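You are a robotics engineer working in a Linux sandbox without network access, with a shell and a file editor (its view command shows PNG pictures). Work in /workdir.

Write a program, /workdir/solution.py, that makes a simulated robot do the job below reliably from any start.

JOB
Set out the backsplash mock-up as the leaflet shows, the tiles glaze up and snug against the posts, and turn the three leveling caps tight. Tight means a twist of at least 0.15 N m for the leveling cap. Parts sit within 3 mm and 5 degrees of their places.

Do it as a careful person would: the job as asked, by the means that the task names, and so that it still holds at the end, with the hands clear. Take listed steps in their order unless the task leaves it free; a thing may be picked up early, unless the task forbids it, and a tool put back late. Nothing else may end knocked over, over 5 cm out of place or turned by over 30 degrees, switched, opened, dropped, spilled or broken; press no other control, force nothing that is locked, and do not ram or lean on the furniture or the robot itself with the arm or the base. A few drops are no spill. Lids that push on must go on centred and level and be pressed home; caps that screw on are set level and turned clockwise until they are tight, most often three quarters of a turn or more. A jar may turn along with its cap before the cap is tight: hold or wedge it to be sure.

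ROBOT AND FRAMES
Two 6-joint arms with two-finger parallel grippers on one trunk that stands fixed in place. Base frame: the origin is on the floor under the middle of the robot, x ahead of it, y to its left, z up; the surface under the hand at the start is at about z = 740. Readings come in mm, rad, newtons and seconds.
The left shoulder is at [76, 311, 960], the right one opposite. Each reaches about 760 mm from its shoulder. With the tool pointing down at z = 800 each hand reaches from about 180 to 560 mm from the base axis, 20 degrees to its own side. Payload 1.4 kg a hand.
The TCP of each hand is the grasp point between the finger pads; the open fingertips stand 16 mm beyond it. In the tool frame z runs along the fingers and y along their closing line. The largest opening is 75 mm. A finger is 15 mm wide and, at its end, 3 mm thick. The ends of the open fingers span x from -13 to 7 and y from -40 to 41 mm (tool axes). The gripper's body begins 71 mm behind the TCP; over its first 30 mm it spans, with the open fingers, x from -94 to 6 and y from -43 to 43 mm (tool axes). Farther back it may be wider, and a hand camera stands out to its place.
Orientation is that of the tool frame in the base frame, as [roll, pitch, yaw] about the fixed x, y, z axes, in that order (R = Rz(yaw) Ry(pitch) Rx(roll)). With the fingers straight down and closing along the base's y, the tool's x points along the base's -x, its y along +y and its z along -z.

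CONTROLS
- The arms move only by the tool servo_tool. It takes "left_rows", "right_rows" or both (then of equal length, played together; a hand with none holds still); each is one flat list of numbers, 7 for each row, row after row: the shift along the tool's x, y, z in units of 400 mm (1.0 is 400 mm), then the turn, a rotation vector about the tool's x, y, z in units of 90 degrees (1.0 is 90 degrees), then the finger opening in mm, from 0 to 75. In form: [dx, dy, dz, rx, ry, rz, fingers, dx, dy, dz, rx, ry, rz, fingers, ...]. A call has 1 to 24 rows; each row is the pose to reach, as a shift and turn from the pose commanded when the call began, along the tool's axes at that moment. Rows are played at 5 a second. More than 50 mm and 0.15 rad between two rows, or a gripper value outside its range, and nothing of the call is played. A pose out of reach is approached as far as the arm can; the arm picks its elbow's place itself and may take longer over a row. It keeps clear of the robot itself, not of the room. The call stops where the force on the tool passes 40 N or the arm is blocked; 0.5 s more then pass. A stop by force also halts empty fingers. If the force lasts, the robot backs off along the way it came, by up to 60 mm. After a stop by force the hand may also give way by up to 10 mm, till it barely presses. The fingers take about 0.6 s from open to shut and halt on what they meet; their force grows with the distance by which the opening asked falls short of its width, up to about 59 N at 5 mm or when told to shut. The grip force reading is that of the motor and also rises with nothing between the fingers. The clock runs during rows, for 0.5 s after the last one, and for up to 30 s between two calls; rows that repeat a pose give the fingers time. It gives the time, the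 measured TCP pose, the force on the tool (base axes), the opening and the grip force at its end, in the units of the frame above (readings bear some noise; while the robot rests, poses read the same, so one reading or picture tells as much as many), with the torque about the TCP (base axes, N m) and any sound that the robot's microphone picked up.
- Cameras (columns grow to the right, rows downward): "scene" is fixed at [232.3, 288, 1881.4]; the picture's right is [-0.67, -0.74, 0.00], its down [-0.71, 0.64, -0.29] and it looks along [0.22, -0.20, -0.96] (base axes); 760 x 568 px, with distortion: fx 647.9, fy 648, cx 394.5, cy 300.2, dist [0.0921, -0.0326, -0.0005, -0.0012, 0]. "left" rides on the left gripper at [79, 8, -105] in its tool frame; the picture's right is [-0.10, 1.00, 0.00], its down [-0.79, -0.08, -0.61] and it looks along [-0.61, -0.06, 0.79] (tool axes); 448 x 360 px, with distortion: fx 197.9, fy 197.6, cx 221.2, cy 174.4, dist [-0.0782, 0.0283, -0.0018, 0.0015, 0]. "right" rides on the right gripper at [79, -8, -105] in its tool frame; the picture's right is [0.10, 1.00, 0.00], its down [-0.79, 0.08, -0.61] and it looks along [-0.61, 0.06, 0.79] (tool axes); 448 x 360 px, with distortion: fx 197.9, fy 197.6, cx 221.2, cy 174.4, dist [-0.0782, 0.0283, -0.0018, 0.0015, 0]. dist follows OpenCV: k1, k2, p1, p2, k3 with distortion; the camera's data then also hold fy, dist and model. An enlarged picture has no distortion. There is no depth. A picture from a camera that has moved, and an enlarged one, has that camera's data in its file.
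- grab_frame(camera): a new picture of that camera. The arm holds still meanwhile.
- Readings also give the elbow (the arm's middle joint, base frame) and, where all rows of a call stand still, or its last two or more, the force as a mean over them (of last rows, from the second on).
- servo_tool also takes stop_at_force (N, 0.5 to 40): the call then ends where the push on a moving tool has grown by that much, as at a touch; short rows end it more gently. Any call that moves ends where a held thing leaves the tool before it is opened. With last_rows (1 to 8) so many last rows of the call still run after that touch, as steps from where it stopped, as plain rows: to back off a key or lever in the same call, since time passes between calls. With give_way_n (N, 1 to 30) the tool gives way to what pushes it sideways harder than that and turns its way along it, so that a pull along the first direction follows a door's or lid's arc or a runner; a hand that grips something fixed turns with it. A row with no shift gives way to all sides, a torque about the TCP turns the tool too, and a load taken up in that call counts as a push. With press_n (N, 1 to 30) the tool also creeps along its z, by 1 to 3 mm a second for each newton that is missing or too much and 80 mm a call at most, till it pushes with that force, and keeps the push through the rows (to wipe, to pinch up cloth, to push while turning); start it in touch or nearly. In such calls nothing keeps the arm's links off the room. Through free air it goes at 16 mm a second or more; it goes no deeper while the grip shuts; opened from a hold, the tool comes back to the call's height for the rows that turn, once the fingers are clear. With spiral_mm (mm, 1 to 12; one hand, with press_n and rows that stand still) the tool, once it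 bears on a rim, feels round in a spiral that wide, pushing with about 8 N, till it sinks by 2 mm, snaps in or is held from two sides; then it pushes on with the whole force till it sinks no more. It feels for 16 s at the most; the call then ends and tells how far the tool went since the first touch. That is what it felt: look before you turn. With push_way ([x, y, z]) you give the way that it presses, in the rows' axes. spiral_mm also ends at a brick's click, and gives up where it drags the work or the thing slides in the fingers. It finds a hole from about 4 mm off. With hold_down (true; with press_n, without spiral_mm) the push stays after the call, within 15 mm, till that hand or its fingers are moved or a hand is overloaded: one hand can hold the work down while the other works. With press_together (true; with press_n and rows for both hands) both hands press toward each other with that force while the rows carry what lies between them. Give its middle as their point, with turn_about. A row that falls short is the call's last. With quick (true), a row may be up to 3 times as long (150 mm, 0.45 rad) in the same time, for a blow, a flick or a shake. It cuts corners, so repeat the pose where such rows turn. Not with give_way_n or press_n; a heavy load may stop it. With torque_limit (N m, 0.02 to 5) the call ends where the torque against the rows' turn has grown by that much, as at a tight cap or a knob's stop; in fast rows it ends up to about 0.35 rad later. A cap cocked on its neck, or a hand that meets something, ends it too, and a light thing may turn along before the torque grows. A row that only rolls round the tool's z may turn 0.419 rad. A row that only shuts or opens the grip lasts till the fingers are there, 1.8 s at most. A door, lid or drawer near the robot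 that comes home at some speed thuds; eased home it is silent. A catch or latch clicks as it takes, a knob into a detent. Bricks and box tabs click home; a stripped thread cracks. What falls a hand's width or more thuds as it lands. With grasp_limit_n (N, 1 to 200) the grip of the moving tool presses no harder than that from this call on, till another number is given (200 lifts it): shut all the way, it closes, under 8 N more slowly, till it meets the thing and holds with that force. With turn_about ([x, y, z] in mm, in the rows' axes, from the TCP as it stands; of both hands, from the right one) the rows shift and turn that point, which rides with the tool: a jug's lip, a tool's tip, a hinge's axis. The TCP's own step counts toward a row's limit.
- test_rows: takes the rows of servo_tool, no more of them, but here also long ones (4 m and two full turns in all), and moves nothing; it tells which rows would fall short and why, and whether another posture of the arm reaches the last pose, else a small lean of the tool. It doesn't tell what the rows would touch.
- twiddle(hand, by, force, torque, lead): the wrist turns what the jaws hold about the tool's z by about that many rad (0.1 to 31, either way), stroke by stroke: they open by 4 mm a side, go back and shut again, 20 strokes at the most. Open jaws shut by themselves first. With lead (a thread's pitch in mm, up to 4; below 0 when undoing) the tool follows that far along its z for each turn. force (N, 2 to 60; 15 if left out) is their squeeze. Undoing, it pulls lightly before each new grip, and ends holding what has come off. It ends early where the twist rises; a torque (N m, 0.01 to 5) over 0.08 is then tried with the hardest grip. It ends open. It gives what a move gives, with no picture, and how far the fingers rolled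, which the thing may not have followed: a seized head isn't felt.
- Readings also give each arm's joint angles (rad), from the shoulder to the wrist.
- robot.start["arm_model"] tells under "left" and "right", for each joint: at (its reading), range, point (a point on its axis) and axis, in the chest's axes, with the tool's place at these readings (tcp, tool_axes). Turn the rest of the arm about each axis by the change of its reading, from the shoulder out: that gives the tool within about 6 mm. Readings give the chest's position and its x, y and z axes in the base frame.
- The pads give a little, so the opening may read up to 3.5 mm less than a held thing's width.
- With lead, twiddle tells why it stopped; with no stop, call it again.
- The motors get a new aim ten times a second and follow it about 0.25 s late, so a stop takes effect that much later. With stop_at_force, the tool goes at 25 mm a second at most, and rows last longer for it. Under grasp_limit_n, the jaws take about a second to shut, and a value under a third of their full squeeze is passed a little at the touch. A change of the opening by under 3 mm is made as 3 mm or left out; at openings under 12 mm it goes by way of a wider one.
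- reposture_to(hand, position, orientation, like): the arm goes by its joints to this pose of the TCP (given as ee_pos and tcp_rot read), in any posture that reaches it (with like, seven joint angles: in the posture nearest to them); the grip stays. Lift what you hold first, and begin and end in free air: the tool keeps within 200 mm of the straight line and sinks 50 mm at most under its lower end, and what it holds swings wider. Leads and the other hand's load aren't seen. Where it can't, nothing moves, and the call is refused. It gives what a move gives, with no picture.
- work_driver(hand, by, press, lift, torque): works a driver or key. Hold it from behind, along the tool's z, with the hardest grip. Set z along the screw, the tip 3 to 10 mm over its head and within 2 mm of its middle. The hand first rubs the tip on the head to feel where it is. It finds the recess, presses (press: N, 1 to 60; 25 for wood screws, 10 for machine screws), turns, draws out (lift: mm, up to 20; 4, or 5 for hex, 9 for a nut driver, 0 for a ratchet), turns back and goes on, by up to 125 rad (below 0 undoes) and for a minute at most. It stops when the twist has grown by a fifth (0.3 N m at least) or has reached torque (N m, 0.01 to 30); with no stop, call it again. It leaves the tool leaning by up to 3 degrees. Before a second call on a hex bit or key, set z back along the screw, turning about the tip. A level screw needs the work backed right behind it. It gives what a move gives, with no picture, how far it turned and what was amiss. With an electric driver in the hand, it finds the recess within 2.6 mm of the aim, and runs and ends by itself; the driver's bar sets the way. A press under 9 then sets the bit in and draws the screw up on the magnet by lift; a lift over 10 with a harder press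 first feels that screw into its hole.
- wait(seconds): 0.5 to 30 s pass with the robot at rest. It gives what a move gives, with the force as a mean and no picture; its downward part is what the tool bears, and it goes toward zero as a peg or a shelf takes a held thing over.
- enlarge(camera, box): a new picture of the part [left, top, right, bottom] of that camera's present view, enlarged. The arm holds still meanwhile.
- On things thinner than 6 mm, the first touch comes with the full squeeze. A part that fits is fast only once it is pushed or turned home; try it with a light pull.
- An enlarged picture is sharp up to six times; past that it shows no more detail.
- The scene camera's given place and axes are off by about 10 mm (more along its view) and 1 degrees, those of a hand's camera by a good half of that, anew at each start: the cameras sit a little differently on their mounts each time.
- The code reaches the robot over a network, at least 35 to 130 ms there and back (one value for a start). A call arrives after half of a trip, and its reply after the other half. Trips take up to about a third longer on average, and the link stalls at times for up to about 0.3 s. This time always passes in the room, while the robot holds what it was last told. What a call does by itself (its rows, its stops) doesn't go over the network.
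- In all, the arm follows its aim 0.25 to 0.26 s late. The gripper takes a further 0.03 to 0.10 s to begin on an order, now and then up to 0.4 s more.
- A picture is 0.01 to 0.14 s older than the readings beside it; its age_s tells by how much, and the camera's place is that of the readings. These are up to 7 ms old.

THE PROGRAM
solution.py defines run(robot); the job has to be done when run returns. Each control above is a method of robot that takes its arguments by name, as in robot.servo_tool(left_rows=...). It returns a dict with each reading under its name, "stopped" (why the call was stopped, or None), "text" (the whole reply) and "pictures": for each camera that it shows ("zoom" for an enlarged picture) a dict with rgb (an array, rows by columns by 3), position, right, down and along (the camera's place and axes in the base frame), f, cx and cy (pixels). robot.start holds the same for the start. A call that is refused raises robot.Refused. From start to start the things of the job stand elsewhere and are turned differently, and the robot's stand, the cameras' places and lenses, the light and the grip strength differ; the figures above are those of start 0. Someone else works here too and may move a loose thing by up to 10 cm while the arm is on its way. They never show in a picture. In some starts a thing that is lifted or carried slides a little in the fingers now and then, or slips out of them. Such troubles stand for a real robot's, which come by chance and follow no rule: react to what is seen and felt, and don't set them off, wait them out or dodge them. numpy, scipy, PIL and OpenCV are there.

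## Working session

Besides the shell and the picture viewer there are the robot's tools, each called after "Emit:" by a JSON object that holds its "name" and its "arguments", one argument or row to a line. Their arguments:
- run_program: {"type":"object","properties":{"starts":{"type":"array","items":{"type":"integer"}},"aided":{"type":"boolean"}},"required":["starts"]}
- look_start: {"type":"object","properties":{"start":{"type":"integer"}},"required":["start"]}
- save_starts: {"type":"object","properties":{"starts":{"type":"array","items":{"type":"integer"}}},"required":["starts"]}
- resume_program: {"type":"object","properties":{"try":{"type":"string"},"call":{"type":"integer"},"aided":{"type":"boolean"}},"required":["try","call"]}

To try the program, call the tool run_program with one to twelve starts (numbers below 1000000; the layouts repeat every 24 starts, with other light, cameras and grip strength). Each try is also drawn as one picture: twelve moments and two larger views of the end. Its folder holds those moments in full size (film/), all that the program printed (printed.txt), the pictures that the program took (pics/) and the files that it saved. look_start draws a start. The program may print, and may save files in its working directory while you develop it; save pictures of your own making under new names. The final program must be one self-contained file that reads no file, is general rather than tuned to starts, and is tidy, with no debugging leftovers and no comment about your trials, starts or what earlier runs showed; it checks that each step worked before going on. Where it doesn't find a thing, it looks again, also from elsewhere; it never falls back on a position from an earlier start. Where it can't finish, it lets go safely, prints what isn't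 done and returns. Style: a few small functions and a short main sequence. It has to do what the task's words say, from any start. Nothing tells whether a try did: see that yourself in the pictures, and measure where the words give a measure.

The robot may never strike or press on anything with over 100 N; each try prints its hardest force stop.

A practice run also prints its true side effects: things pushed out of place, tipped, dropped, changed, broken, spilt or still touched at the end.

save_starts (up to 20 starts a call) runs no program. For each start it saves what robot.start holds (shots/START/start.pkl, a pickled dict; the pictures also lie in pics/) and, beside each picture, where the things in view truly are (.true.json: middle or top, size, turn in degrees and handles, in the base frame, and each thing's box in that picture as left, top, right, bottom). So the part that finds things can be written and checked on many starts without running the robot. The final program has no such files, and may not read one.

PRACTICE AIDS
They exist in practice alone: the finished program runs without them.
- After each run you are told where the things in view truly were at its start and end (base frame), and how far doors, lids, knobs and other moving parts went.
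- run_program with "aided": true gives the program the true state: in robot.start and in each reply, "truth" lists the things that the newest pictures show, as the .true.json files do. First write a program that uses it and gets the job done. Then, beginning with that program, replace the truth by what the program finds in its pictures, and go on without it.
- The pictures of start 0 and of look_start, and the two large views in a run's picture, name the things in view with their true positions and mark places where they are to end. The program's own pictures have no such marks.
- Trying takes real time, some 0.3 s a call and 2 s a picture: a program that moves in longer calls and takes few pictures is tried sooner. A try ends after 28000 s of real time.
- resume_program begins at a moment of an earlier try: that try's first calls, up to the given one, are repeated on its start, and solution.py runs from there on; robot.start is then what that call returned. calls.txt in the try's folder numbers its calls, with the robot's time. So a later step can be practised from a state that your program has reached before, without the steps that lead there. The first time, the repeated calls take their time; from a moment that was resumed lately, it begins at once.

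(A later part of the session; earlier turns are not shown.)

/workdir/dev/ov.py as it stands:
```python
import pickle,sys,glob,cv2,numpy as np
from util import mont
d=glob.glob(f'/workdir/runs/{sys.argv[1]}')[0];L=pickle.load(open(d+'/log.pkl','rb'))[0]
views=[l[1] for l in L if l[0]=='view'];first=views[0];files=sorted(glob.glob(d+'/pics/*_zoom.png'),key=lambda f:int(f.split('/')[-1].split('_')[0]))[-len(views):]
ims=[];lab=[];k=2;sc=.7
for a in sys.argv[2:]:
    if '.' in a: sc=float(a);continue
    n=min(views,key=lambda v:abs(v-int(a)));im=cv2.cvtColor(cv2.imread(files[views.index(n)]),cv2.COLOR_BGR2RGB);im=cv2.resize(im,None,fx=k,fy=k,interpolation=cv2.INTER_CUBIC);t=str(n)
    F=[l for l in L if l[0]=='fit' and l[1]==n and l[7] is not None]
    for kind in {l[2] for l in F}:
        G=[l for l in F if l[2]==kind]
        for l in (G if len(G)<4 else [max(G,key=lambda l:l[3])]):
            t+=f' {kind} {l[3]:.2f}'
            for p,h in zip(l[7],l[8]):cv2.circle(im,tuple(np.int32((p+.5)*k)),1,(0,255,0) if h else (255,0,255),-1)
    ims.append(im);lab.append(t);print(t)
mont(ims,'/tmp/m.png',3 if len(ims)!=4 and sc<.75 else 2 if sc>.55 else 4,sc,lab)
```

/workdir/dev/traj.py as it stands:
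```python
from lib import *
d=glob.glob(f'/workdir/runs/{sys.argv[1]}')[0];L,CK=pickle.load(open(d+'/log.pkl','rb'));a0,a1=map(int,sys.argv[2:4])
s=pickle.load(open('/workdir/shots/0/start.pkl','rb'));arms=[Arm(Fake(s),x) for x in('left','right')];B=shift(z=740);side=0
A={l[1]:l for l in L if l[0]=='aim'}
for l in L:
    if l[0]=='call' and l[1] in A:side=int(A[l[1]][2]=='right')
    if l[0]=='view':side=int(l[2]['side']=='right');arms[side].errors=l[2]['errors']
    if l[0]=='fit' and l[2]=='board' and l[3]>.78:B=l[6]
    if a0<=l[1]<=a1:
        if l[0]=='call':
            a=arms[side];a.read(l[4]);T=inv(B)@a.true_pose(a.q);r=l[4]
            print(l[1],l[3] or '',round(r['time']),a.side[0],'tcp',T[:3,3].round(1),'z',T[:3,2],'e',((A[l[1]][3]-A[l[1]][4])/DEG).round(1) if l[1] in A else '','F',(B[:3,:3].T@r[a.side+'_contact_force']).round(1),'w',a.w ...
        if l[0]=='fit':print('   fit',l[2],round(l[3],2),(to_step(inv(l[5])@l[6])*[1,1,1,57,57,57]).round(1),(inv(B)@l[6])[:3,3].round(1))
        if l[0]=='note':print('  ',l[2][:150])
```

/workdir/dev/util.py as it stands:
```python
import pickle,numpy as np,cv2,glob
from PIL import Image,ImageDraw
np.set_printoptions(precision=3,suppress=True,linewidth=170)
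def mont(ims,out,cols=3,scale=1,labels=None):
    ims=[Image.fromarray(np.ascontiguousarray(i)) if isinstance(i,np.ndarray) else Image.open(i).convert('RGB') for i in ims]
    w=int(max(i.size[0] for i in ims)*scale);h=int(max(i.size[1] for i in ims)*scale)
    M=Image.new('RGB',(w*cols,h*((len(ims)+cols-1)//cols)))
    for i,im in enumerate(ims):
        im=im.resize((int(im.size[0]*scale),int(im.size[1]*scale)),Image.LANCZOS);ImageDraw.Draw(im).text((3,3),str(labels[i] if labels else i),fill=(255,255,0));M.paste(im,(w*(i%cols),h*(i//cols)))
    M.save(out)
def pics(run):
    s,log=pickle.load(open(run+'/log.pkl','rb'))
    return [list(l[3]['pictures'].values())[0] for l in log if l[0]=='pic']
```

View /workdir/runs/032_start4/film.png

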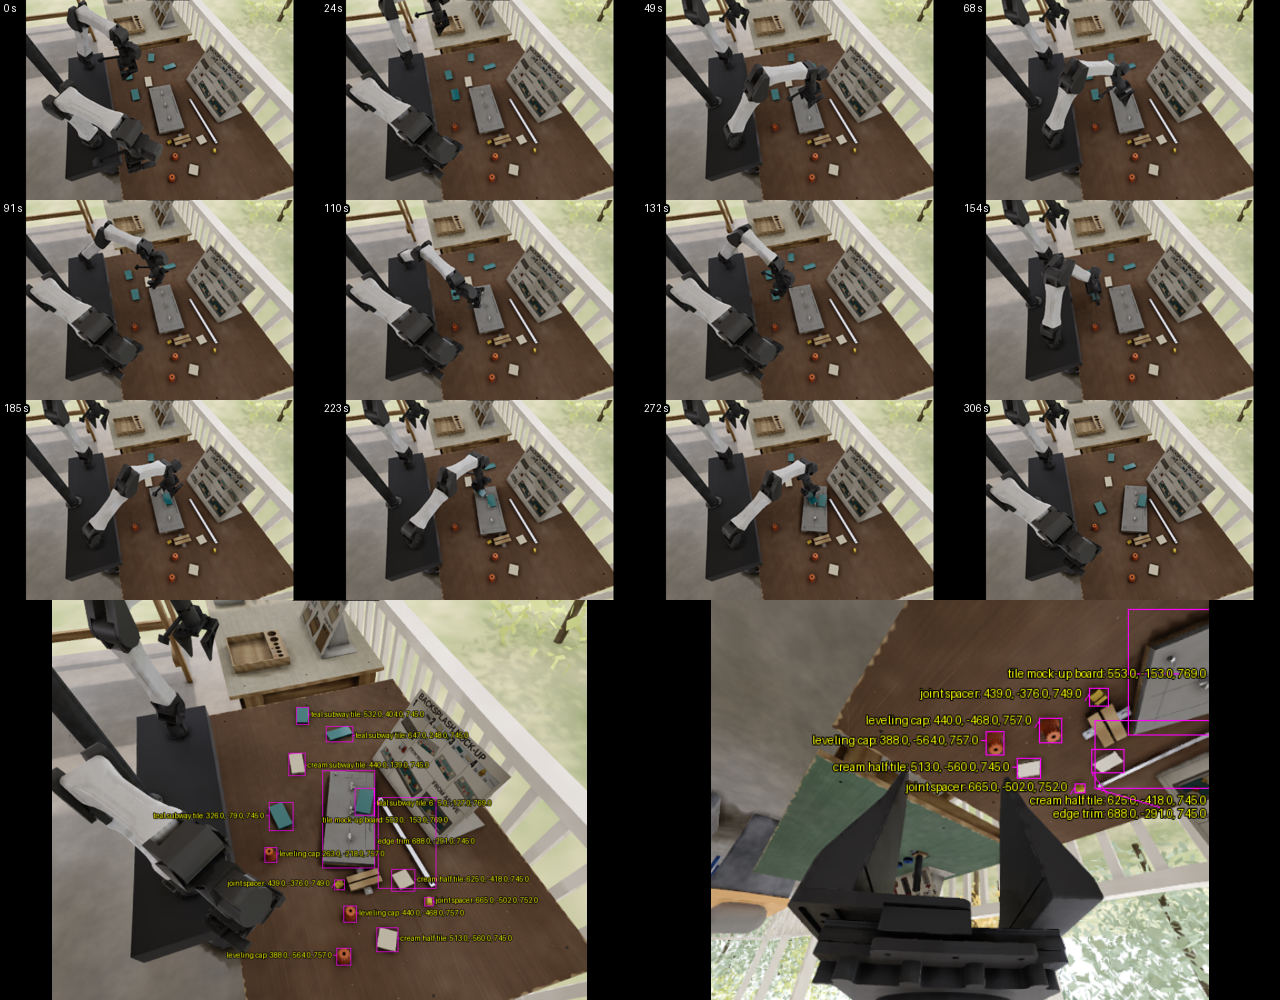

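```bash
cd /workdir/dev; python3 traj.py 032_start1 555 557 | cut -c1-170; python3 traj.py 032_start1 668 785 | cut -c1-150 | grep -v "fit .* 0\.[0-4]"; python3 ov.py 032_start1 557 621 645 680 690 693 .7
```

```text
   fit teal tile 0.76 [-0.4  1.4  0.1  0.  -0.   0.1] [105.6 -28.2   0.1]
   fit teal tile 0.75 [-4.4  1.5  0.1 -0.  -0.   0.1] [105.6 -28.2   0.1]
   fit teal tile 0.93 [-0.3  3.7 -0.   0.1 -0.   0.2] [105.6 -26.5  -0. ]
   [555 t949] inspect teal tile [105. -27.] [ 0.8  0.3 -0.   0.5] true-me [ 0.4 -0.5  0.  -0.5  0. ]
   [555 t949] checkpoint 6
556  954 r tcp [391.4 195.2  53.7] z [ 0.14  0.63 -0.76] e [0.1 0.  0.1 0.2 0.3 0.2] F [-0.7 -4.7  1. ] w 74.8 q [-0.2   1.07 -0.6   0.4  -0.02  0.01] 
   fit spacer 0.31 [ 4.7  1.  -0.6  0.1 -0.   0.8] [402.8 222.3 -24.6]
   fit spacer 0.48 [ 2.8 -0.9 -0.2  0.6 -0.  24.4] [402.4 224.2 -24.2]
   fit spacer 0.49 [ 1.5 -1.7 -0.5  0.4 -0.2 -3.1] [402.2 224.8 -24.5]
   fit spacer 0.4 [ -0.4  -2.3  -0.8  -0.1   0.1 -10.8] [401.4 224.8 -24.7]
   fit spacer 0.94 [-3.8 -4.2 -0.1  0.7 -0.4 25.2] [400.7 221.5 -24.1]
   fit spacer 0.94 [-5.4 -1.8 -0.1  0.5 -0.6 -4.6] [400.7 221.5 -24.1]
   fit spacer 0.24 [ 1.3  0.5  2.1 -0.1  6.7 -1.9] [411.7 225.6 -11.6]
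   fit spacer 0.18 [ 1.1 -0.  -1.   0.  -3.9  1.1] [413.7 232.5 -11.3]
   fit spacer 0.32 [ 1.  -1.8 -6.  -0.1 -3.8  1. ] [411.9 242.3 -11.6]
   fit spacer 0.34 [-0.3 -2.3 -6.6 -0.1  5.5 -1.3] [401.6 246.  -11.9]
   fit spacer 0.29 [  5.3   0.2  -2.1   0.  -17.6   5. ] [399.6 241.8 -10.8]
   fit spacer 0.34 [ 4.5 -0.5 -2.2 -0.  -4.6  1.3] [391.8 238.1 -11.3]
   fit spacer 0.35 [-4.4 -0.4 -2.5 -0.2 14.2 -4. ] [387.3 222.7 -11.2]
   fit spacer 0.38 [  3.1  -1.   -2.9   0.  -13.5   3.9] [387.2 222.1 -11.7]
   fit spacer 0.34 [ 0.5  1.   1.  -0.1 -4.   1.1] [396.  218.  -10.9]
   fit spacer 0.33 [ 0.1  1.8  6.5 -0.  -0.  -0. ] [401.7 221.7 -11.6]
   fit spacer 0.4 [-0.2 -1.8  2.   0.  -4.3  1.2] [407.2 217.9 -13.8]
   fit spacer 0.42 [-2.7 -0.3 -1.2 -0.1 -3.8  1.1] [414.7 222.6 -11.5]
   [557 t954] examine spacer False [617.6 -70.1] vs exp [ 0.  0. -0.]
668  1124 r tcp [ -90.5 -153.5  108.8] z [-0.04  0.03 -1.  ] e [-0.1 -0.5 -0.3 -0.1  0.   0.2] F [ 6.7 -4.5 -1.9] w 74.5 q [ 0.95  0.83 -0.51  1.2  -0
670  1127 r tcp [ -90.1 -148.2   39.8] z [-0.08 -0.02 -1.  ] e [ 0.   0.2 -1.   0.3 -0.1  0.1] F [ 3.5 -2.1 -0.4] w 32.1 q [ 0.99  0.85 -0.27  0.94  0
672  1130 r tcp [ -90.9 -146.5   11.1] z [-0.07 -0.02 -1.  ] e [-0.1 -0.4 -0.1 -0.2  0.2 -0.1] F [ 3.8 -1.3 -1. ] w 32.1 q [ 0.99  0.91 -0.26  0.87  0
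673  1131 r tcp [ -91.5 -146.8   -3.1] z [-0.07 -0.02 -1.  ] e [-0.2 -0.1 -0.2 -0.2  0.1  0.1] F [-2.8  2.6 -1.2] w 32.1 q [ 0.99  0.93 -0.24  0.83  0
674  1132 r tcp [ -91.6 -145.5   -3.2] z [-0.08 -0.02 -1.  ] e [-0.   0.  -0.4  0.2  0.1  0.2] F [-2.4  1.2  0.2] w 13.5 q [ 0.99  0.93 -0.24  0.82  0
675  1134 r tcp [ -89.7 -147.1   16.7] z [-0.07 -0.03 -1.  ] e [-0.1 -0.7 -0.1 -0.  -0.1  0. ] F [ 3.1 -2.7 -1.6] w 13.5 q [ 0.99  0.89 -0.26  0.89  0
   [675 t1134] pick trim r c 0.00 lean 5  w 13.50 [-1.3  0.  -1.4  0.  -0.2  0. ]
676  1140 r tcp [ -37.2 -127.7   78.8] z [ 0.04  0.   -1.  ] e  F [ 0.4 -0.9 -1.5] w 13.5 q [ 0.74  0.73 -0.2   1.07 -0.03  1.05] 
677  1144 r tcp [  0.9 -69.1  39.7] z [ 0.1  -0.01 -1.  ] e [-0.1 -0.6 -0.4  0.1  0.4 -0.1] F [ 3.  -2.5 -1.3] w 13.5 q [ 0.6   0.73 -0.05  0.95 -0.07
680  1146 r tcp [  1.8 -69.1  29. ] z [ 0.09 -0.01 -1.  ] e [-0.  -0.5 -0.2 -0.5  0.4  0.1] F [-0.3  0.4 -1.4] w 13.5 q [ 0.6   0.74 -0.03  0.92 -0.07
681  1149 r tcp [ -0.1 -66.3  30.4] z [ 0.09 -0.   -1.  ] e [-0.1 -0.4 -0.1 -0.   0.4 -0.1] F [-1.9  4.4 -1.2] w 13.5 q [ 0.6   0.74 -0.03  0.91 -0.07
682  1151 r tcp [ -0.5 -66.6  30. ] z [ 0.09 -0.   -1.  ] e [-0.1 -0.4 -0.2  0.1  0.3 -0.1] F [-1.4  2.1 -2.4] w 13.5 q [ 0.6   0.74 -0.03  0.91 -0.07
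684  1155 r tcp [ -0.1 -67.1  26.7] z [ 0.08  0.   -1.  ] e [-0.1  1.  -0.  -0.1  0.1 -0.1] F [ 3.  -4.1  2.6] w 13.5 q [ 0.6   0.74 -0.01  0.89 -0.07
685  1156 r tcp [ -0.4 -66.6  27.4] z [ 0.08  0.   -1.  ] e [-0.   0.   0.1 -0.1  0.1 -0.1] F [-1.1  1.6  0.6] w 13.5 q [ 0.6   0.74 -0.02  0.89 -0.07
686  1157 r tcp [ -0.3 -66.7  27.3] z [ 0.08  0.   -1.  ] e [ 0.  -0.1  0.2 -0.2  0.1 -0.1] F [ 0.4  1.3 -0.9] w 24.3 q [ 0.6   0.74 -0.02  0.89 -0.07
687  1160 r tcp [  1.1 -66.6  55.5] z [ 0.09 -0.   -1.  ] e [ 0.1 -0.1 -0.2  0.2  0.   0. ] F [-1.8  2.1  0.1] w 24.3 q [ 0.59  0.7  -0.06  0.98 -0.07
688  1165 r tcp [ -3.9 -69.6 124.1] z [-0.04  0.05 -1.  ] e  F [ 3.1 -3.4 -0.2] w 75.1 q [ 0.67  0.79 -0.5   1.22 -0.    0.01] 
689  1166 r tcp [ -3.3 -67.  128. ] z [-0.04  0.06 -1.  ] e [ 0.1  0.1  0.3 -0.3  0.1 -0.2] F [-1.9  2.3  1.2] w 75.1 q [ 0.67  0.79 -0.52  1.23 -0.  
   fit board 0.87 [ 0.8  1.  -0.8  0.  -0.  -0.2] [0. 0. 0.]
692  1170 r tcp [  3.  -88.1 122.9] z [-0.1   0.14 -0.99] e [-0.1 -0.1 -0.2  0.1  0.   0. ] F [ 0.4 -0.5 -1.1] w 75.1 q [ 0.76  0.54 -0.08  0.94 -0.02
   fit trim 0.58 [ 1.5 -1.7 -0.   0.  -0.  -5.9] [  3.3 -71.8  -0. ]
695  1176 r tcp [ 12.7 -73.  123.9] z [-0.1   0.13 -0.99] e [-0.1 -0.2 -0.  -0.3  0.1 -0.1] F [-0.8 -0.1 -0.9] w 75.1 q [ 0.56  0.57 -0.13  0.97  0.01
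   [697 t1176] TROUBLE the trim is not to be seen in its place
698  1181 r tcp [  1.4 -73.2 142.9] z [-0.04  0.05 -1.  ] e [ 0.  -0.5  0.3 -0.3 -0.  -0.1] F [-1.5  1.7  0.6] w 75.1 q [ 0.66  0.76 -0.52  1.27 -0.  
   fit trim 0.97 [  4.8 -10.1  -9.9   2.9  -4.6   4.7] [  7.6 -99.7  -3.8]
   [699 t1181] examine trim True [368.6 -43.9] vs exp [  1.7 -33.8   4.7]
700  1186 r tcp [   7.6 -102.6   61.5] z [-0.01  0.04 -1.  ] e [-0.1 -0.1 -0.2 -0.   0.1 -0.2] F [ 1.2 -0.4  0.2] w 31.6 q [ 0.8   0.66 -0.01  0.88 -0
   [701 t1186] TROUBLE the trim is not where it was
702  1190 r tcp [  1.1 -99.5 131.7] z [ 0. -0. -1.] e [-0.1 -0.2 -0.2  0.2 -0.  -0.2] F [-5.7  6.2  1.6] w 75.1 q [ 0.7   0.74 -0.43  1.27 -0.    0.01
704  1194 r tcp [   4.8 -104.8   59. ] z [-0.02  0.18 -0.98] e [ 0.   0.  -0.5  0.1 -0.1 -0.1] F [2.7 0.3 0. ] w 32.4 q [ 0.85  0.58  0.15  0.7  -0.12
706  1196 r tcp [   4.9 -103.4   28.9] z [-0.03  0.18 -0.98] e [-0.1 -0.2  0.  -0.4  0.1  0. ] F [-1.   1.4 -1.2] w 32.4 q [ 0.85  0.64  0.19  0.6  -0
707  1198 r tcp [   4.7 -105.3   12. ] z [-0.03  0.18 -0.98] e [-0.2  0.  -0.6  0.1  0.  -0.1] F [-1.6  3.  -1.4] w 32.4 q [ 0.85  0.67  0.22  0.54 -0
708  1200 r tcp [   4.2 -103.3   13.5] z [-0.03  0.19 -0.98] e [-0.1 -0.  -0.1 -0.2  0.1 -0. ] F [-1.9  2.2 -0.7] w 32.4 q [ 0.85  0.67  0.21  0.54 -0
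709  1201 r tcp [   3.2 -101.6   14.5] z [-0.03  0.19 -0.98] e [-0.1 -0.1  0.2 -0.3  0.3 -0. ] F [-0.2 -0.   0.1] w 13.2 q [ 0.85  0.67  0.2   0.54 -0
710  1202 r tcp [   4.1 -102.8   36. ] z [-0.02  0.18 -0.98] e [-0.1 -0.7  0.2 -0.3 -0.2  0. ] F [-0.5 -1.5 -1. ] w 13.2 q [ 0.85  0.63  0.17  0.63 -0
   [710 t1202] pick trim r c 0.00 lean 5  w 13.20 [-0.1  0.   0.4  0.  -0.3  0. ]
711  1205 r tcp [  3.9 -61.7  42.5] z [-0.07 -0.01 -1.  ] e [ 0.1 -0.4 -0.5  0.2 -0.1 -0.1] F [-0.4  0.1 -1.6] w 13.2 q [ 0.7   0.83 -0.23  0.94  0.06
714  1207 r tcp [  3.1 -63.3  30.6] z [-0.07 -0.01 -1.  ] e [ 0.  -0.1 -0.7  0.1 -0.2  0. ] F [ 4.3 -3.7 -1.7] w 13.2 q [ 0.7   0.85 -0.22  0.91  0.06
715  1208 r tcp [  1.8 -60.5  33.8] z [-0.07 -0.   -1.  ] e [ 0.  -0.  -0.  -0.2  0.   0. ] F [ 2.2 -3.1 -0.8] w 13.2 q [ 0.7   0.84 -0.23  0.91  0.06
717  1210 r tcp [  1.9 -60.7  30.5] z [-0.07 -0.   -1.  ] e [ 0.1  0.9  0.9 -1.4  0.2 -0. ] F [-0.5  0.5  4.3] w 13.2 q [ 0.71  0.85 -0.23  0.91  0.06
718  1216 r tcp [  2.2 -60.4  30.3] z [-0.07  0.   -1.  ] e [ 0.   1.   0.5 -0.9  0.5 -0.3] F [ 0.3 -0.5  3.8] w 13.2 q [ 0.71  0.85 -0.22  0.9   0.05
719  1221 r tcp [  1.8 -60.6  30.3] z [-0.07  0.   -1.  ] e [ 0.1  1.2  0.1 -0.7  0.5 -0.2] F [ 1.1 -2.2  3.7] w 13.2 q [ 0.71  0.85 -0.22  0.9   0.05
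720  1226 r tcp [  2.4 -60.2  30.4] z [-0.07  0.   -1.  ] e [-0.1  1.1  0.4 -0.7  0.4 -0.4] F [-0.5  1.3  4.1] w 13.2 q [ 0.71  0.84 -0.21  0.89  0.05
721  1231 r tcp [  1.3 -60.5  30.3] z [-0.07  0.   -1.  ] e [ 0.1  1.2  0.2 -0.9  0.7 -0.2] F [ 5.5 -4.5  3.4] w 13.2 q [ 0.71  0.85 -0.23  0.9   0.05
722  1236 r tcp [  3.  -59.8  30.4] z [-0.07  0.01 -1.  ] e [-0.2  1.3  0.1 -0.1  0.6 -0.6] F [-0.7 -0.6  4.3] w 13.2 q [ 0.7   0.84 -0.2   0.88  0.05
723  1242 r tcp [  0.9 -60.7  30.5] z [-0.06 -0.   -1.  ] e [ 0.2  1.   0.6 -1.5  0.7 -0.1] F [-0.   0.7  3.1] w 13.2 q [ 0.71  0.86 -0.24  0.92  0.05
724  1247 r tcp [  3.2 -59.7  30.2] z [-0.08  0.01 -1.  ] e [-0.1  1.1  0.4 -0.3  0.2 -0.4] F [ 1.  -1.9  3.5] w 13.2 q [ 0.7   0.84 -0.2   0.88  0.06
725  1249 r tcp [  4.4 -62.1  39. ] z [-0.07 -0.   -1.  ] e [-0.2 -0.6 -0.3  0.2  0.1  0. ] F [ 3.1 -2.5 -1.8] w 13.2 q [ 0.7   0.83 -0.22  0.92  0.05
727  1251 r tcp [  1.4 -60.3  31.2] z [-0.07 -0.   -1.  ] e [ 0.1 -0.3  0.1  0.1 -0.1  0.1] F [-0.6  0.3 -1.1] w 13.2 q [ 0.71  0.85 -0.23  0.91  0.06
728  1252 r tcp [  1.2 -60.4  31.2] z [-0.07 -0.   -1.  ] e [ 0.  -0.3 -0.1  0.2 -0.1  0.1] F [-1.8  1.2 -1.3] w 13.2 q [ 0.71  0.85 -0.23  0.91  0.05
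729  1254 r tcp [  1.2 -61.   30.9] z [-0.07 -0.   -1.  ] e [ 0.  -0.4  0.1  0.  -0.2 -0.1] F [ 4.3 -4.3 -0.6] w 13.2 q [ 0.71  0.85 -0.23  0.91  0.06
731  1256 r tcp [  1.4 -60.5  30.3] z [-0.07 -0.   -1.  ] e [ 0.1  0.8  1.1 -1.5  0.1 -0.2] F [ 1.1 -1.   4.3] w 13.2 q [ 0.71  0.85 -0.23  0.91  0.06
732  1261 r tcp [  0.7 -60.2  30.6] z [-0.07  0.01 -1.  ] e [-0.1  1.1  0.6 -0.8  0.5 -0.7] F [-5.3  6.8  3.8] w 13.2 q [ 0.71  0.85 -0.22  0.9   0.05
733  1266 r tcp [  0.9 -59.7  30.3] z [-0.07  0.01 -1.  ] e [ 0.1  1.2  0.3 -0.6  0.5 -0.1] F [-0.3  0.8  5.2] w 13.2 q [ 0.71  0.85 -0.22  0.9   0.05
734  1271 r tcp [  1.7 -59.3  30. ] z [-0.07  0.01 -1.  ] e [-0.   1.2  0.3 -0.3  0.4 -0.1] F [ 4.5 -3.9  3.1] w 13.2 q [ 0.71  0.84 -0.21  0.88  0.05
735  1276 r tcp [  1.1 -59.8  30.3] z [-0.07  0.01 -1.  ] e [ 0.2  1.4 -0.1 -0.5  0.5  0. ] F [ 1.8 -3.8  2.5] w 13.2 q [ 0.71  0.85 -0.22  0.9   0.05
736  1282 r tcp [  2.  -59.2  30. ] z [-0.07  0.01 -1.  ] e [-0.1  1.1  0.6 -0.4  0.4 -0.2] F [ 0.4 -1.8  4.1] w 13.2 q [ 0.71  0.84 -0.21  0.88  0.05
737  1287 r tcp [ -0.  -60.3  30.4] z [-0.07  0.   -1.  ] e [ 0.2  1.3  0.2 -0.9  0.4  0. ] F [-0.4 -0.   3.9] w 13.2 q [ 0.71  0.86 -0.24  0.91  0.05
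738  1292 r tcp [  1.9 -59.6  30.2] z [-0.08  0.01 -1.  ] e [-0.2  0.9  1.  -0.7  0.2 -0.3] F [-2.7  1.9  4.4] w 13.2 q [ 0.7   0.84 -0.21  0.89  0.06
739  1294 r tcp [  3.9 -61.5  40.1] z [-0.07 -0.   -1.  ] e [-0.  -0.3 -0.5  0.3  0.  -0.1] F [-3.5  4.4 -2.3] w 13.2 q [ 0.7   0.83 -0.22  0.92  0.05
741  1296 r tcp [  1.8 -61.3  31.1] z [-0.07 -0.   -1.  ] e [ 0.1 -0.1 -0.3  0.2 -0.2 -0.1] F [-1.4  0.7 -1.4] w 13.2 q [ 0.71  0.85 -0.22  0.9   0.06
742  1298 r tcp [  1.7 -61.2  31. ] z [-0.07 -0.   -1.  ] e [ 0.  -0.2 -0.2  0.  -0.1  0. ] F [ 0.8 -1.3 -1.6] w 13.2 q [ 0.71  0.85 -0.23  0.91  0.05
743  1299 r tcp [  1.  -61.3  31.1] z [-0.07 -0.   -1.  ] e [-0.  -0.2 -0.1  0.1 -0.2  0.1] F [ 0.6  0.7 -1.9] w 13.2 q [ 0.71  0.85 -0.23  0.91  0.06
745  1301 r tcp [  1.4 -61.8  29.8] z [-0.07 -0.   -1.  ] e [-0.1  1.1  0.6 -1.3  0.2  0.1] F [ 1.6 -2.6  3.6] w 13.2 q [ 0.71  0.85 -0.23  0.9   0.05
746  1306 r tcp [  1.6 -61.6  29.9] z [-0.07  0.   -1.  ] e [-0.   1.4 -0.1 -0.6  0.1 -0. ] F [ 1.  -0.9  4.6] w 13.2 q [ 0.71  0.84 -0.21  0.89  0.05
747  1311 r tcp [  0.4 -62.2  29.9] z [-0.07  0.   -1.  ] e [-0.1  1.5 -0.1 -0.7  0.3  0. ] F [ 4.2 -4.4  4.5] w 13.2 q [ 0.71  0.85 -0.22  0.9   0.05
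748  1317 r tcp [  2.1 -60.8  29.9] z [-0.07  0.   -1.  ] e [-0.1  1.1  0.6 -1.   0.3 -0.3] F [ 0.8 -2.3  5.1] w 13.2 q [ 0.71  0.85 -0.22  0.9   0.05
749  1322 r tcp [  1.  -60.9  30.1] z [-0.06 -0.   -1.  ] e [ 0.2  1.1  0.5 -1.2  0.4 -0.3] F [-2.1  3.7  5.5] w 13.2 q [ 0.71  0.86 -0.24  0.91  0.05
750  1327 r tcp [  2.  -60.6  29.8] z [-0.07  0.01 -1.  ] e [-0.2  1.2  0.3 -0.4  0.3 -0.2] F [ 0.8 -2.1  4.2] w 13.2 q [ 0.71  0.84 -0.21  0.88  0.05
751  1332 r tcp [ -0.2 -61.1  30.1] z [-0.06 -0.   -1.  ] e [ 0.2  1.1  0.6 -1.5  0.4 -0. ] F [ 0.5 -0.2  4.3] w 13.2 q [ 0.71  0.86 -0.24  0.92  0.05
752  1338 r tcp [  2.4 -60.1  29.7] z [-0.08  0.   -1.  ] e [-0.1  1.   0.7 -0.6 -0.  -0.4] F [ 1.6 -3.   4.4] w 13.2 q [ 0.7   0.84 -0.21  0.88  0.06
753  1340 r tcp [  2.9 -60.5  37.9] z [-0.07 -0.   -1.  ] e [-0.  -0.9  0.1  0.3  0.  -0. ] F [-2.2  2.2 -0.8] w 13.2 q [ 0.7   0.84 -0.23  0.92  0.06
   [754 t1340] TROUBLE the trim does not find its pins
755  1346 r tcp [  60.1 -138.6   71.5] z [ 0.04  0.01 -1.  ] e  F [-4.6  6.  -2. ] w 13.2 q [ 0.55  0.45  0.28  0.85 -0.04  1.15] 
756  1349 r tcp [  86.  -141.7   17.8] z [ 0.08 -0.   -1.  ] e [ 0.1 -0.3 -0.3 -0.3  0.2  0.1] F [ 1.2 -0.9 -0.1] w 13.2 q [ 0.49  0.44  0.56  0.62 -0
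757  1352 r tcp [  86.1 -143.5   -2.3] z [ 0.08 -0.   -1.  ] e [-0.   1.2 -0.3 -1.9  0.3  0. ] F [ 2.1 -3.1  5.3] w 13.2 q [ 0.5   0.49  0.58  0.54 -0
758  1353 r tcp [  86.5 -143.6   -2.1] z [ 0.08 -0.   -1.  ] e [ 0.1  0.  -0.  -0.1  0.1  0.1] F [ 0.  -0.1 -0.2] w 13.2 q [ 0.5   0.49  0.58  0.54 -0
759  1354 r tcp [  86.2 -144.4   -1.7] z [ 0.08 -0.01 -1.  ] e [-0.   0.1 -0.  -0.3  0.1  0. ] F [-0.1  0.5  0.6] w 24.3 q [ 0.5   0.49  0.58  0.55 -0
760  1356 r tcp [  86.9 -143.4   28.5] z [ 0.08 -0.01 -1.  ] e [ 0.2 -0.   0.1 -0.   0.   0. ] F [-0.5 -2.2  0.2] w 24.3 q [ 0.5   0.41  0.55  0.66 -0
761  1362 r tcp [  81.2 -142.9  113.2] z [ 0.01 -0.   -1.  ] e  F [ 2.  -3.4 -0.8] w 74.8 q [ 0.6   0.43  0.14  1.01 -0.01  0.01] 
762  1362 r tcp [  81.9 -141.6  113.3] z [ 0.01  0.   -1.  ] e [ 0.1 -0.3  0.3 -0.1  0.2 -0. ] F [ 0.3 -1.3  0.5] w 74.8 q [ 0.6   0.43  0.14  1.01 -0
   fit trim 0.98 [ 1.   1.  -0.2  0.  -0.2  0. ] [  87.1 -144.9  -24. ]
764  1366 r tcp [  88.3 -147.5   41.9] z [-0.08 -0.02 -1.  ] e [-0.2  0.2 -0.6  0.3  0.  -0.3] F [ 2.1 -1.6 -0.7] w 31.6 q [ 0.68  0.41  0.48  0.65  0
766  1369 r tcp [  89.2 -145.8   11. ] z [-0.08 -0.02 -1.  ] e [-0.1 -0.4 -0.2  0.1  0.  -0.2] F [-2.2  0.9 -1.3] w 31.6 q [ 0.67  0.49  0.51  0.55  0
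767  1370 r tcp [  88.7 -146.    -4.4] z [-0.08 -0.02 -1.  ] e [-0.2 -0.4 -0.  -0.1 -0.   0. ] F [ 1.2 -0.5 -1.9] w 31.6 q [ 0.68  0.54  0.52  0.49  0
768  1372 r tcp [  87.1 -143.9   -3.6] z [-0.08 -0.01 -1.  ] e [-0.2 -0.3  0.   0.3  0.   0.1] F [-1.1  0.6 -0.7] w 31.6 q [ 0.68  0.53  0.52  0.48  0
769  1373 r tcp [  89.  -144.6   -3.1] z [-0.07 -0.02 -1.  ] e [-0.1 -0.2  0.  -0.3 -0.  -0.2] F [ 0.6  0.9 -0.1] w 31.6 q [ 0.68  0.53  0.52  0.49  0
770  1374 r tcp [  88.9 -144.3   -3.2] z [-0.07 -0.01 -1.  ] e [-0.1 -0.2  0.  -0.1  0.  -0.3] F [-0.6 -0.5 -0. ] w 13.5 q [ 0.68  0.53  0.52  0.49  0
771  1376 r tcp [  90.3 -145.7   19.2] z [-0.07 -0.02 -1.  ] e [ 0.  -0.5 -0.2  0.  -0.1  0.1] F [ 1.2 -3.4 -0.1] w 13.5 q [ 0.67  0.47  0.5   0.58  0
   [771 t1376] pick trim r c 0.00 lean 5  w 13.50 [-0.8  0.  -1.   0.  -0.4  0. ]
772  1379 r tcp [  5.7 -63.4  38.2] z [-0.07 -0.01 -1.  ] e [ 0.2 -0.4 -1.2  0.7 -0.1  0.2] F [-2.6  3.1 -2.2] w 13.5 q [ 0.7   0.83 -0.22  0.93  0.06
775  1380 r tcp [  2.7 -61.1  28.4] z [-0.07 -0.01 -1.  ] e [ 0.1 -0.5 -0.2  0.3 -0.1  0.1] F [-1.1  1.7 -1. ] w 13.5 q [ 0.7   0.85 -0.22  0.9   0.06
776  1382 r tcp [  2.2 -60.9  29.5] z [-0.07 -0.01 -1.  ] e [ 0.  -0.5  0.1  0.  -0.1  0. ] F [-2.5  1.3 -0.3] w 13.5 q [ 0.7   0.85 -0.23  0.9   0.06
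777  1383 r tcp [  2.1 -60.9  28.9] z [-0.07 -0.   -1.  ] e [-0.  -0.5 -0.1  0.3 -0.   0.1] F [-0.8  1.2 -0. ] w 13.5 q [ 0.7   0.85 -0.22  0.9   0.06
779  1385 r tcp [  2.1 -60.2  25.2] z [-0.08 -0.   -1.  ] e [ 0.1  0.6  0.3 -0.3  0.2  0.2] F [ 1.2 -1.   2.8] w 13.5 q [ 0.7   0.85 -0.21  0.88  0.06
780  1387 r tcp [  2.8 -59.8  25.4] z [-0.08  0.   -1.  ] e [ 0.1  0.1 -0.2  0.2  0.  -0. ] F [-0.8  0.6  0.2] w 13.5 q [ 0.7   0.85 -0.21  0.88  0.06
781  1388 r tcp [  2.8 -60.   25.5] z [-0.08  0.   -1.  ] e [ 0.1  0.1 -0.3  0.2  0.  -0.1] F [ 0.5 -0.   0.4] w 24.3 q [ 0.7   0.85 -0.21  0.88  0.06
782  1390 r tcp [  2.8 -61.1  51.9] z [-0.07 -0.   -1.  ] e [-0.1 -0.4 -0.2  0.3 -0.  -0.1] F [-3.4  3.9 -0. ] w 24.3 q [ 0.7   0.81 -0.25  0.96  0.06
783  1393 r tcp [ -2.9 -61.2 121.4] z [-0.03  0.05 -1.  ] e [-0.  -0.2 -0.4  0.1  0.1 -0.1] F [-0.6  0.9 -1.2] w 75.1 q [ 0.66  0.83 -0.56  1.24 -0.  
   [785 t1393] inspect trim [  0. -60.] [ 0.8  0.1  0.  -0.1] true-me [ 0.2 -1.1 -0.   0.1  0. ]
   [785 t1393] checkpoint 9
557 spacer 0.94
621
645 spacer 0.94
679 board 0.99
690 board 0.87
693 board 0.88
```

```bash
cd /workdir/dev; python3 traj.py 032_start1 664 686 | cut -c1-150; python3 ov.py 032_start1 557 678 679 683 691 694 .7
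```

```text
664  1118 r tcp [-50.9 -38.3  63.4] z [ 0.01  0.57 -0.82] e [ 0.  -0.2 -0.1 -0.1 -0.2 -0. ] F [ 1.  -1.3 -1. ] w 21.9 q [ 0.8   0.67  0.    0.45 -0.43
665  1121 r tcp [-61.8 -27.8  70.1] z [-0.17  0.21 -0.96] e [-0.  -0.1 -0.3 -0.2  0.2 -0.1] F [ 3.3 -4.8 -1.7] w 74.5 q [ 0.71  0.92 -0.52  0.9  -0.01
   fit board 0.98 [-0.2 -0.6 -0.  -0.   0.   0.1] [ 0. -0.  0.]
   fit spacer 0.91 [ 1.3  0.9 -0.1  0.  -0.  -0.3] [-52.7 -29.7   1.6]
   [667 t1121] inspect spacer [-52. -30.] [-0.4  0.3 -0.1 -0.7] true-me [ 1.7 -1.3  0.4  0.7  0. ]
   [667 t1121] checkpoint 7
668  1124 r tcp [ -90.5 -153.5  108.8] z [-0.04  0.03 -1.  ] e [-0.1 -0.5 -0.3 -0.1  0.   0.2] F [ 6.7 -4.5 -1.9] w 74.5 q [ 0.95  0.83 -0.51  1.2  -0
   fit trim 0.98 [-0.   0.5  0.8 -0.2 -0.   0.2] [ -93.8 -145.7  -23.6]
670  1127 r tcp [ -90.1 -148.2   39.8] z [-0.08 -0.02 -1.  ] e [ 0.   0.2 -1.   0.3 -0.1  0.1] F [ 3.5 -2.1 -0.4] w 32.1 q [ 0.99  0.85 -0.27  0.94  0
   fit trim 0.98 [-0.1 -1.1  1.2  0.1 -0.2 -0.1] [ -94.  -144.6  -23.2]
672  1130 r tcp [ -90.9 -146.5   11.1] z [-0.07 -0.02 -1.  ] e [-0.1 -0.4 -0.1 -0.2  0.2 -0.1] F [ 3.8 -1.3 -1. ] w 32.1 q [ 0.99  0.91 -0.26  0.87  0
673  1131 r tcp [ -91.5 -146.8   -3.1] z [-0.07 -0.02 -1.  ] e [-0.2 -0.1 -0.2 -0.2  0.1  0.1] F [-2.8  2.6 -1.2] w 32.1 q [ 0.99  0.93 -0.24  0.83  0
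674  1132 r tcp [ -91.6 -145.5   -3.2] z [-0.08 -0.02 -1.  ] e [-0.   0.  -0.4  0.2  0.1  0.2] F [-2.4  1.2  0.2] w 13.5 q [ 0.99  0.93 -0.24  0.82  0
675  1134 r tcp [ -89.7 -147.1   16.7] z [-0.07 -0.03 -1.  ] e [-0.1 -0.7 -0.1 -0.  -0.1  0. ] F [ 3.1 -2.7 -1.6] w 13.5 q [ 0.99  0.89 -0.26  0.89  0
   [675 t1134] pick trim r c 0.00 lean 5  w 13.50 [-1.3  0.  -1.4  0.  -0.2  0. ]
676  1140 r tcp [ -37.2 -127.7   78.8] z [ 0.04  0.   -1.  ] e  F [ 0.4 -0.9 -1.5] w 13.5 q [ 0.74  0.73 -0.2   1.07 -0.03  1.05] 
677  1144 r tcp [  0.9 -69.1  39.7] z [ 0.1  -0.01 -1.  ] e [-0.1 -0.6 -0.4  0.1  0.4 -0.1] F [ 3.  -2.5 -1.3] w 13.5 q [ 0.6   0.73 -0.05  0.95 -0.07
   fit trim 0.92 [ 0.   0.2 -0.1 -0.  -0.3  0.2] [  2.9 -69.2  19.6]
   fit board 0.99 [-0.1 -0.7  0.2  0.  -0.1  0.1] [0. 0. 0.]
680  1146 r tcp [  1.8 -69.1  29. ] z [ 0.09 -0.01 -1.  ] e [-0.  -0.5 -0.2 -0.5  0.4  0.1] F [-0.3  0.4 -1.4] w 13.5 q [ 0.6   0.74 -0.03  0.92 -0.07
681  1149 r tcp [ -0.1 -66.3  30.4] z [ 0.09 -0.   -1.  ] e [-0.1 -0.4 -0.1 -0.   0.4 -0.1] F [-1.9  4.4 -1.2] w 13.5 q [ 0.6   0.74 -0.03  0.91 -0.07
682  1151 r tcp [ -0.5 -66.6  30. ] z [ 0.09 -0.   -1.  ] e [-0.1 -0.4 -0.2  0.1  0.3 -0.1] F [-1.4  2.1 -2.4] w 13.5 q [ 0.6   0.74 -0.03  0.91 -0.07
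   fit board 0.99 [ 0.   0.2  0.4  0.   0.  -0. ] [0. 0. 0.]
684  1155 r tcp [ -0.1 -67.1  26.7] z [ 0.08  0.   -1.  ] e [-0.1  1.  -0.  -0.1  0.1 -0.1] F [ 3.  -4.1  2.6] w 13.5 q [ 0.6   0.74 -0.01  0.89 -0.07
685  1156 r tcp [ -0.4 -66.6  27.4] z [ 0.08  0.   -1.  ] e [-0.   0.   0.1 -0.1  0.1 -0.1] F [-1.1  1.6  0.6] w 13.5 q [ 0.6   0.74 -0.02  0.89 -0.07
686  1157 r tcp [ -0.3 -66.7  27.3] z [ 0.08  0.   -1.  ] e [ 0.  -0.1  0.2 -0.2  0.1 -0.1] F [ 0.4  1.3 -0.9] w 24.3 q [ 0.6   0.74 -0.02  0.89 -0.07
557 spacer 0.94
678 trim 0.92
679 board 0.99
683 board 0.99
691 trim 0.19
694 trim 0.58
```

```bash
cd /workdir/dev; python3 traj.py 032_start1 104 125 | cut -c1-180;  python3 traj.py 032_start1 163 183 | cut -c1-180
```

```text
104  196 l tcp [-408.6 -126.1   -4.2] z [-0.57  0.05 -0.82] e [ 0.  -0.2 -0.2 -0.   0.1  0.1] F [ 0.3  1.1 -0.1] w 49.1 q [ 0.04  0.4   0.8   0.27  0.62 -1.47] 
105  198 l tcp [-409.2 -126.    21.7] z [-0.57  0.05 -0.82] e [-0.1  0.1 -0.  -0.3  0.5  0.1] F [-0.7  1.  -0.8] w 49.1 q [ 0.05  0.31  0.78  0.38  0.62 -1.47] 
   [105 t198] pick teal tile l c 1.51 lean 35  w 49.10 [-1.6  0.  -0.9  0.  -0.2  0. ]
106  203 l tcp [-106.8   38.7   84.2] z [ 0.28  0.21 -0.94] e  F [-2.4 -3.9 -1. ] w 49.1 q [-0.44  0.85 -0.44  0.84 -0.15  0.11] 
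107  207 l tcp [33.7 35.6 37.1] z [ 0.56  0.03 -0.83] e [-0.1 -0.4 -0.2 -1.  -0.5 -0.1] F [-5.6 -9.5 -0.5] w 49.1 q [-0.62  1.14 -0.76  0.78 -0.45  0.71] 
108 {'seconds': 1.2} 209 l tcp [33.9 35.7 37.5] z [ 0.56  0.03 -0.83] e  F [-2.9 -7.1 -1.8] w 49.1 q [-0.62  1.14 -0.77  0.79 -0.45  0.72] 
   fit teal tile 0.86 [-1.1 -0.1 -0.5  0.1 -1.  -0.3] [54.  37.6 19. ]
   fit board 0.88 [-0.1  0.7 -0.4  0.1 -0.1  0.1] [ 0.  0. -0.]
111  211 l tcp [36.8 37.6 19.2] z [ 0.56  0.04 -0.83] e [-0.1 -0.1 -0.9  0.3 -0.2  0.1] F [1.8 4.9 0.4] w 49.1 q [-0.63  1.18 -0.76  0.73 -0.43  0.7 ] 
112  213 l tcp [35.7 38.  18.8] z [ 0.55  0.04 -0.83] e [-0.2 -0.3 -0.4 -0.2 -0.2  0.1] F [-6.2 -9.7 -0.4] w 49.1 q [-0.63  1.18 -0.77  0.74 -0.43  0.7 ] 
113  214 l tcp [36.6 37.  19.9] z [ 0.55  0.04 -0.83] e [-0.1 -0.3 -0.2 -0.5 -0.4  0.1] F [ 2.8  5.2 -0.1] w 49.1 q [-0.63  1.18 -0.77  0.75 -0.43  0.7 ] 
114  216 l tcp [37.8 37.5 18.5] z [ 0.56  0.04 -0.83] e [-0.2  1.   0.6 -1.  -0.7  0.2] F [5.5 9.1 3.3] w 49.1 q [-0.63  1.18 -0.77  0.74 -0.43  0.7 ] 
115  221 l tcp [29.8 32.9 19.2] z [ 0.56  0.04 -0.82] e  F [-4.2 -5.8  0.9] w 49.1 q [-0.62  1.11 -0.62  0.66 -0.44  0.77] 
116  222 l tcp [30.  34.  19.2] z [ 0.56  0.03 -0.83] e [-0.2 -0.5  0.7  0.8 -1.2  0.1] F [-2.2 -4.8 -0.6] w 49.1 q [-0.62  1.12 -0.65  0.68 -0.45  0.78] 
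117  224 l tcp [29.8 31.6 19.2] z [ 0.56  0.03 -0.82] e [-1.   0.9 -0.1  5.4 -2.9 -0.1] F [-1.1  1.2 -0.6] w 49.1 q [-0.62  1.11 -0.62  0.67 -0.45  0.77] 
118  226 l tcp [29.4 33.8 19.9] z [ 0.57  0.04 -0.82] e [-0.1 -0.1  0.1 -0.3 -0.5  0. ] F [ 0.7  2.5 -0. ] w 49.1 q [-0.62  1.11 -0.63  0.66 -0.45  0.77] 
119  227 l tcp [29.5 33.7 19.9] z [ 0.57  0.04 -0.82] e [-0.1 -0.1  0.  -0.2 -0.4  0. ] F [-2.1 -3.3 -0.3] w 60.2 q [-0.62  1.11 -0.62  0.66 -0.45  0.77] 
120  230 l tcp [29.  35.1 50.8] z [ 0.57  0.04 -0.82] e [-0.   0.   0.1 -0.1 -0.1 -0. ] F [ 0.4 -0.2  1.2] w 60.2 q [-0.62  1.07 -0.68  0.75 -0.44  0.77] 
121  235 l tcp [-504.6 -152.6  254.6] z [-0.08  0.27 -0.96] e  F [ 0.7  0.6 -0.2] w 60.2 q [ 0.6   0.04  0.06  1.2  -0.08  0.14] 
122  237 l tcp [-514.2 -264.7  266.2] z [-0.18  0.16 -0.97] e [ 0.3  0.3  0.  -0.3 -0.3  0.4] F [ 1.6 -1.7 -0.8] w 60.2 q [ 0.9  -0.2   0.23  1.3   0.01 -0.01] 
123  242 r tcp [37.8 40.  67.6] z [-0.12  0.24 -0.96] e [-0.1  0.  -0.4  0.2  0.  -0.2] F [ 1.  -1.9 -0.3] w 75.1 q [ 0.47  0.92 -0.51  0.89 -0.01  0.02] 
   fit board 0.95 [ 1.6 -0.1 -0.1 -0.4  0.2 -0. ] [ 0. -0.  0.]
   fit teal tile 0.96 [2.6 1.  0.1 0.  0.  0. ] [52.9 35.8  0.1]
   [125 t242] inspect teal tile [52. 27.] [0.9 9.  0.1 1. ] true-me [ 0.1  1.2 -0.1  0.   0. ]
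163  314 r tcp [-126.4   28.6   33.4] z [-0.56 -0.01 -0.83] e  F [-1.7  3.9 -0.5] w 49.1 q [ 0.66  1.23 -0.93  0.88  0.47 -0.83] 
164  315 r tcp [-126.5   30.7   41.6] z [-0.56 -0.   -0.83] e [-0.   0.  -0.  -0.4  0.3 -0.1] F [ 2.7 -3.2 -0.8] w 49.1 q [ 0.65  1.23 -0.97  0.91  0.47 -0.82] 
165 {'seconds': 1.2} 316 r tcp [-126.4   30.7   41.4] z [-0.56 -0.   -0.83] e  F [ 2.7 -4.  -0.8] w 49.1 q [ 0.65  1.24 -0.97  0.91  0.47 -0.83] 
   fit half tile 0.94 [-1.5 -0.4  0.8 -0.  -0.  -0.1] [-135.6   30.7   24.7]
   [166 t316] held True [-1.5 -0.4  0.8 -0.  -0.  -0.1]
   fit board 0.94 [-0.3  0.4 -0.8  0.1  0.2 -0.2] [0. 0. 0.]
168  319 r tcp [-124.    31.8   20.3] z [-0.56 -0.   -0.83] e [-0.  -0.1  0.  -0.5  0.2  0.1] F [-1.8  2.3 -0.7] w 49.1 q [ 0.65  1.25 -0.9   0.83  0.47 -0.83] 
169 {'seconds': 1.2} 320 r tcp [-124.2   31.7   20. ] z [-0.56 -0.   -0.83] e  F [ 0.4 -0.8  0.4] w 49.1 q [ 0.65  1.25 -0.9   0.83  0.47 -0.83] 
170  322 r tcp [-125.8   32.1   16.5] z [-0.57 -0.   -0.82] e [-0.   1.4 -0.2  0.1  0.   0.3] F [-3.6  4.7  2.9] w 48.9 q [ 0.65  1.24 -0.88  0.8   0.48 -0.83] 
171 {'seconds': 1.2} 324 r tcp [-125.8   32.1   16.5] z [-0.57 -0.   -0.82] e  F [-3.7  3.7  4. ] w 48.9 q [ 0.65  1.24 -0.88  0.8   0.48 -0.82] 
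172  326 r tcp [-125.8   30.9   19. ] z [-0.59  0.01 -0.81] e [-0.1 -0.  -0.1  1.9 -0.4 -0.1] F [-3.8  3.7  1.2] w 48.9 q [ 0.65  1.19 -0.76  0.72  0.48 -0.83] 
173 {'seconds': 1.2} 328 r tcp [-125.8   30.9   19. ] z [-0.59  0.01 -0.81] e  F [-5.6  6.5 -0.6] w 48.9 q [ 0.65  1.19 -0.76  0.72  0.48 -0.83] 
174  331 r tcp [-122.6   26.    18.3] z [-0.58 -0.   -0.82] e [-0.4  0.8  0.8  4.8 -1.1  0.1] F [ 1.3 -6.1 -0.7] w 48.9 q [ 0.65  1.18 -0.76  0.74  0.48 -0.82] 
175  332 r tcp [-126.    27.2   18.5] z [-0.59  0.   -0.81] e [-0.1 -0.  -0.3  0.9 -0.2 -0.1] F [ 1.5 -4.3 -0.8] w 48.9 q [ 0.65  1.18 -0.76  0.72  0.49 -0.82] 
176  333 r tcp [-125.7   27.5   18.7] z [-0.59  0.   -0.81] e [-0.1  0.  -0.3  1.  -0.2 -0.1] F [-1.6  3.5 -0.2] w 59.9 q [ 0.65  1.18 -0.76  0.72  0.49 -0.82] 
177  336 r tcp [-123.7   26.1   42.8] z [-0.58 -0.   -0.81] e [ 0.  -0.3 -0.5  0.2  0.  -0.1] F [ 6. -8.  0.] w 59.9 q [ 0.65  1.16 -0.81  0.81  0.49 -0.82] 
178  341 r tcp [381.3 -57.4 236.1] z [-0.05  0.33 -0.94] e  F [-0.1 -0.5 -0.9] w 59.9 q [-0.37  0.27 -0.13  1.14  0.16 -0.27] 
179  344 r tcp [ 438.5 -266.6  265.6] z [ 0.18  0.17 -0.97] e [-0.1  0.3 -0.1 -0.2 -0.1  0. ] F [-1.  -0.3 -1.2] w 59.9 q [-0.9  -0.21  0.23  1.3   0.    0.  ] 
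180 {'seconds': 1.2} 346 r tcp [ 438.6 -266.7  265.6] z [ 0.18  0.17 -0.97] e  F [-1.6  0.1 -1.7] w 59.9 q [-0.9  -0.21  0.23  1.3   0.   -0.  ] 
181  352 l tcp [-122.2   41.7   59.2] z [ 0.09  0.18 -0.98] e [-0.2 -0.1 -0.3  0.1 -0.1  0.1] F [-1.1 -0.6 -0.8] w 75.1 q [-0.45  0.99 -0.61  0.99  0.01 -0.08] 
   fit board 0.92 [-0.2 -0.   0.2 -0.1 -0.3  0.1] [ 0. -0. -0.]
   fit half tile 0.95 [ 0.7  0.1  0.2 -0.  -0.1 -0.4] [-135.3   27.2    0.2]
   [183 t352] inspect half tile [-130.   27.] [-5.5  0.4  0.2 -0.2] true-me [ 0.3 -0.2 -0.2  0.2  0. ]
```

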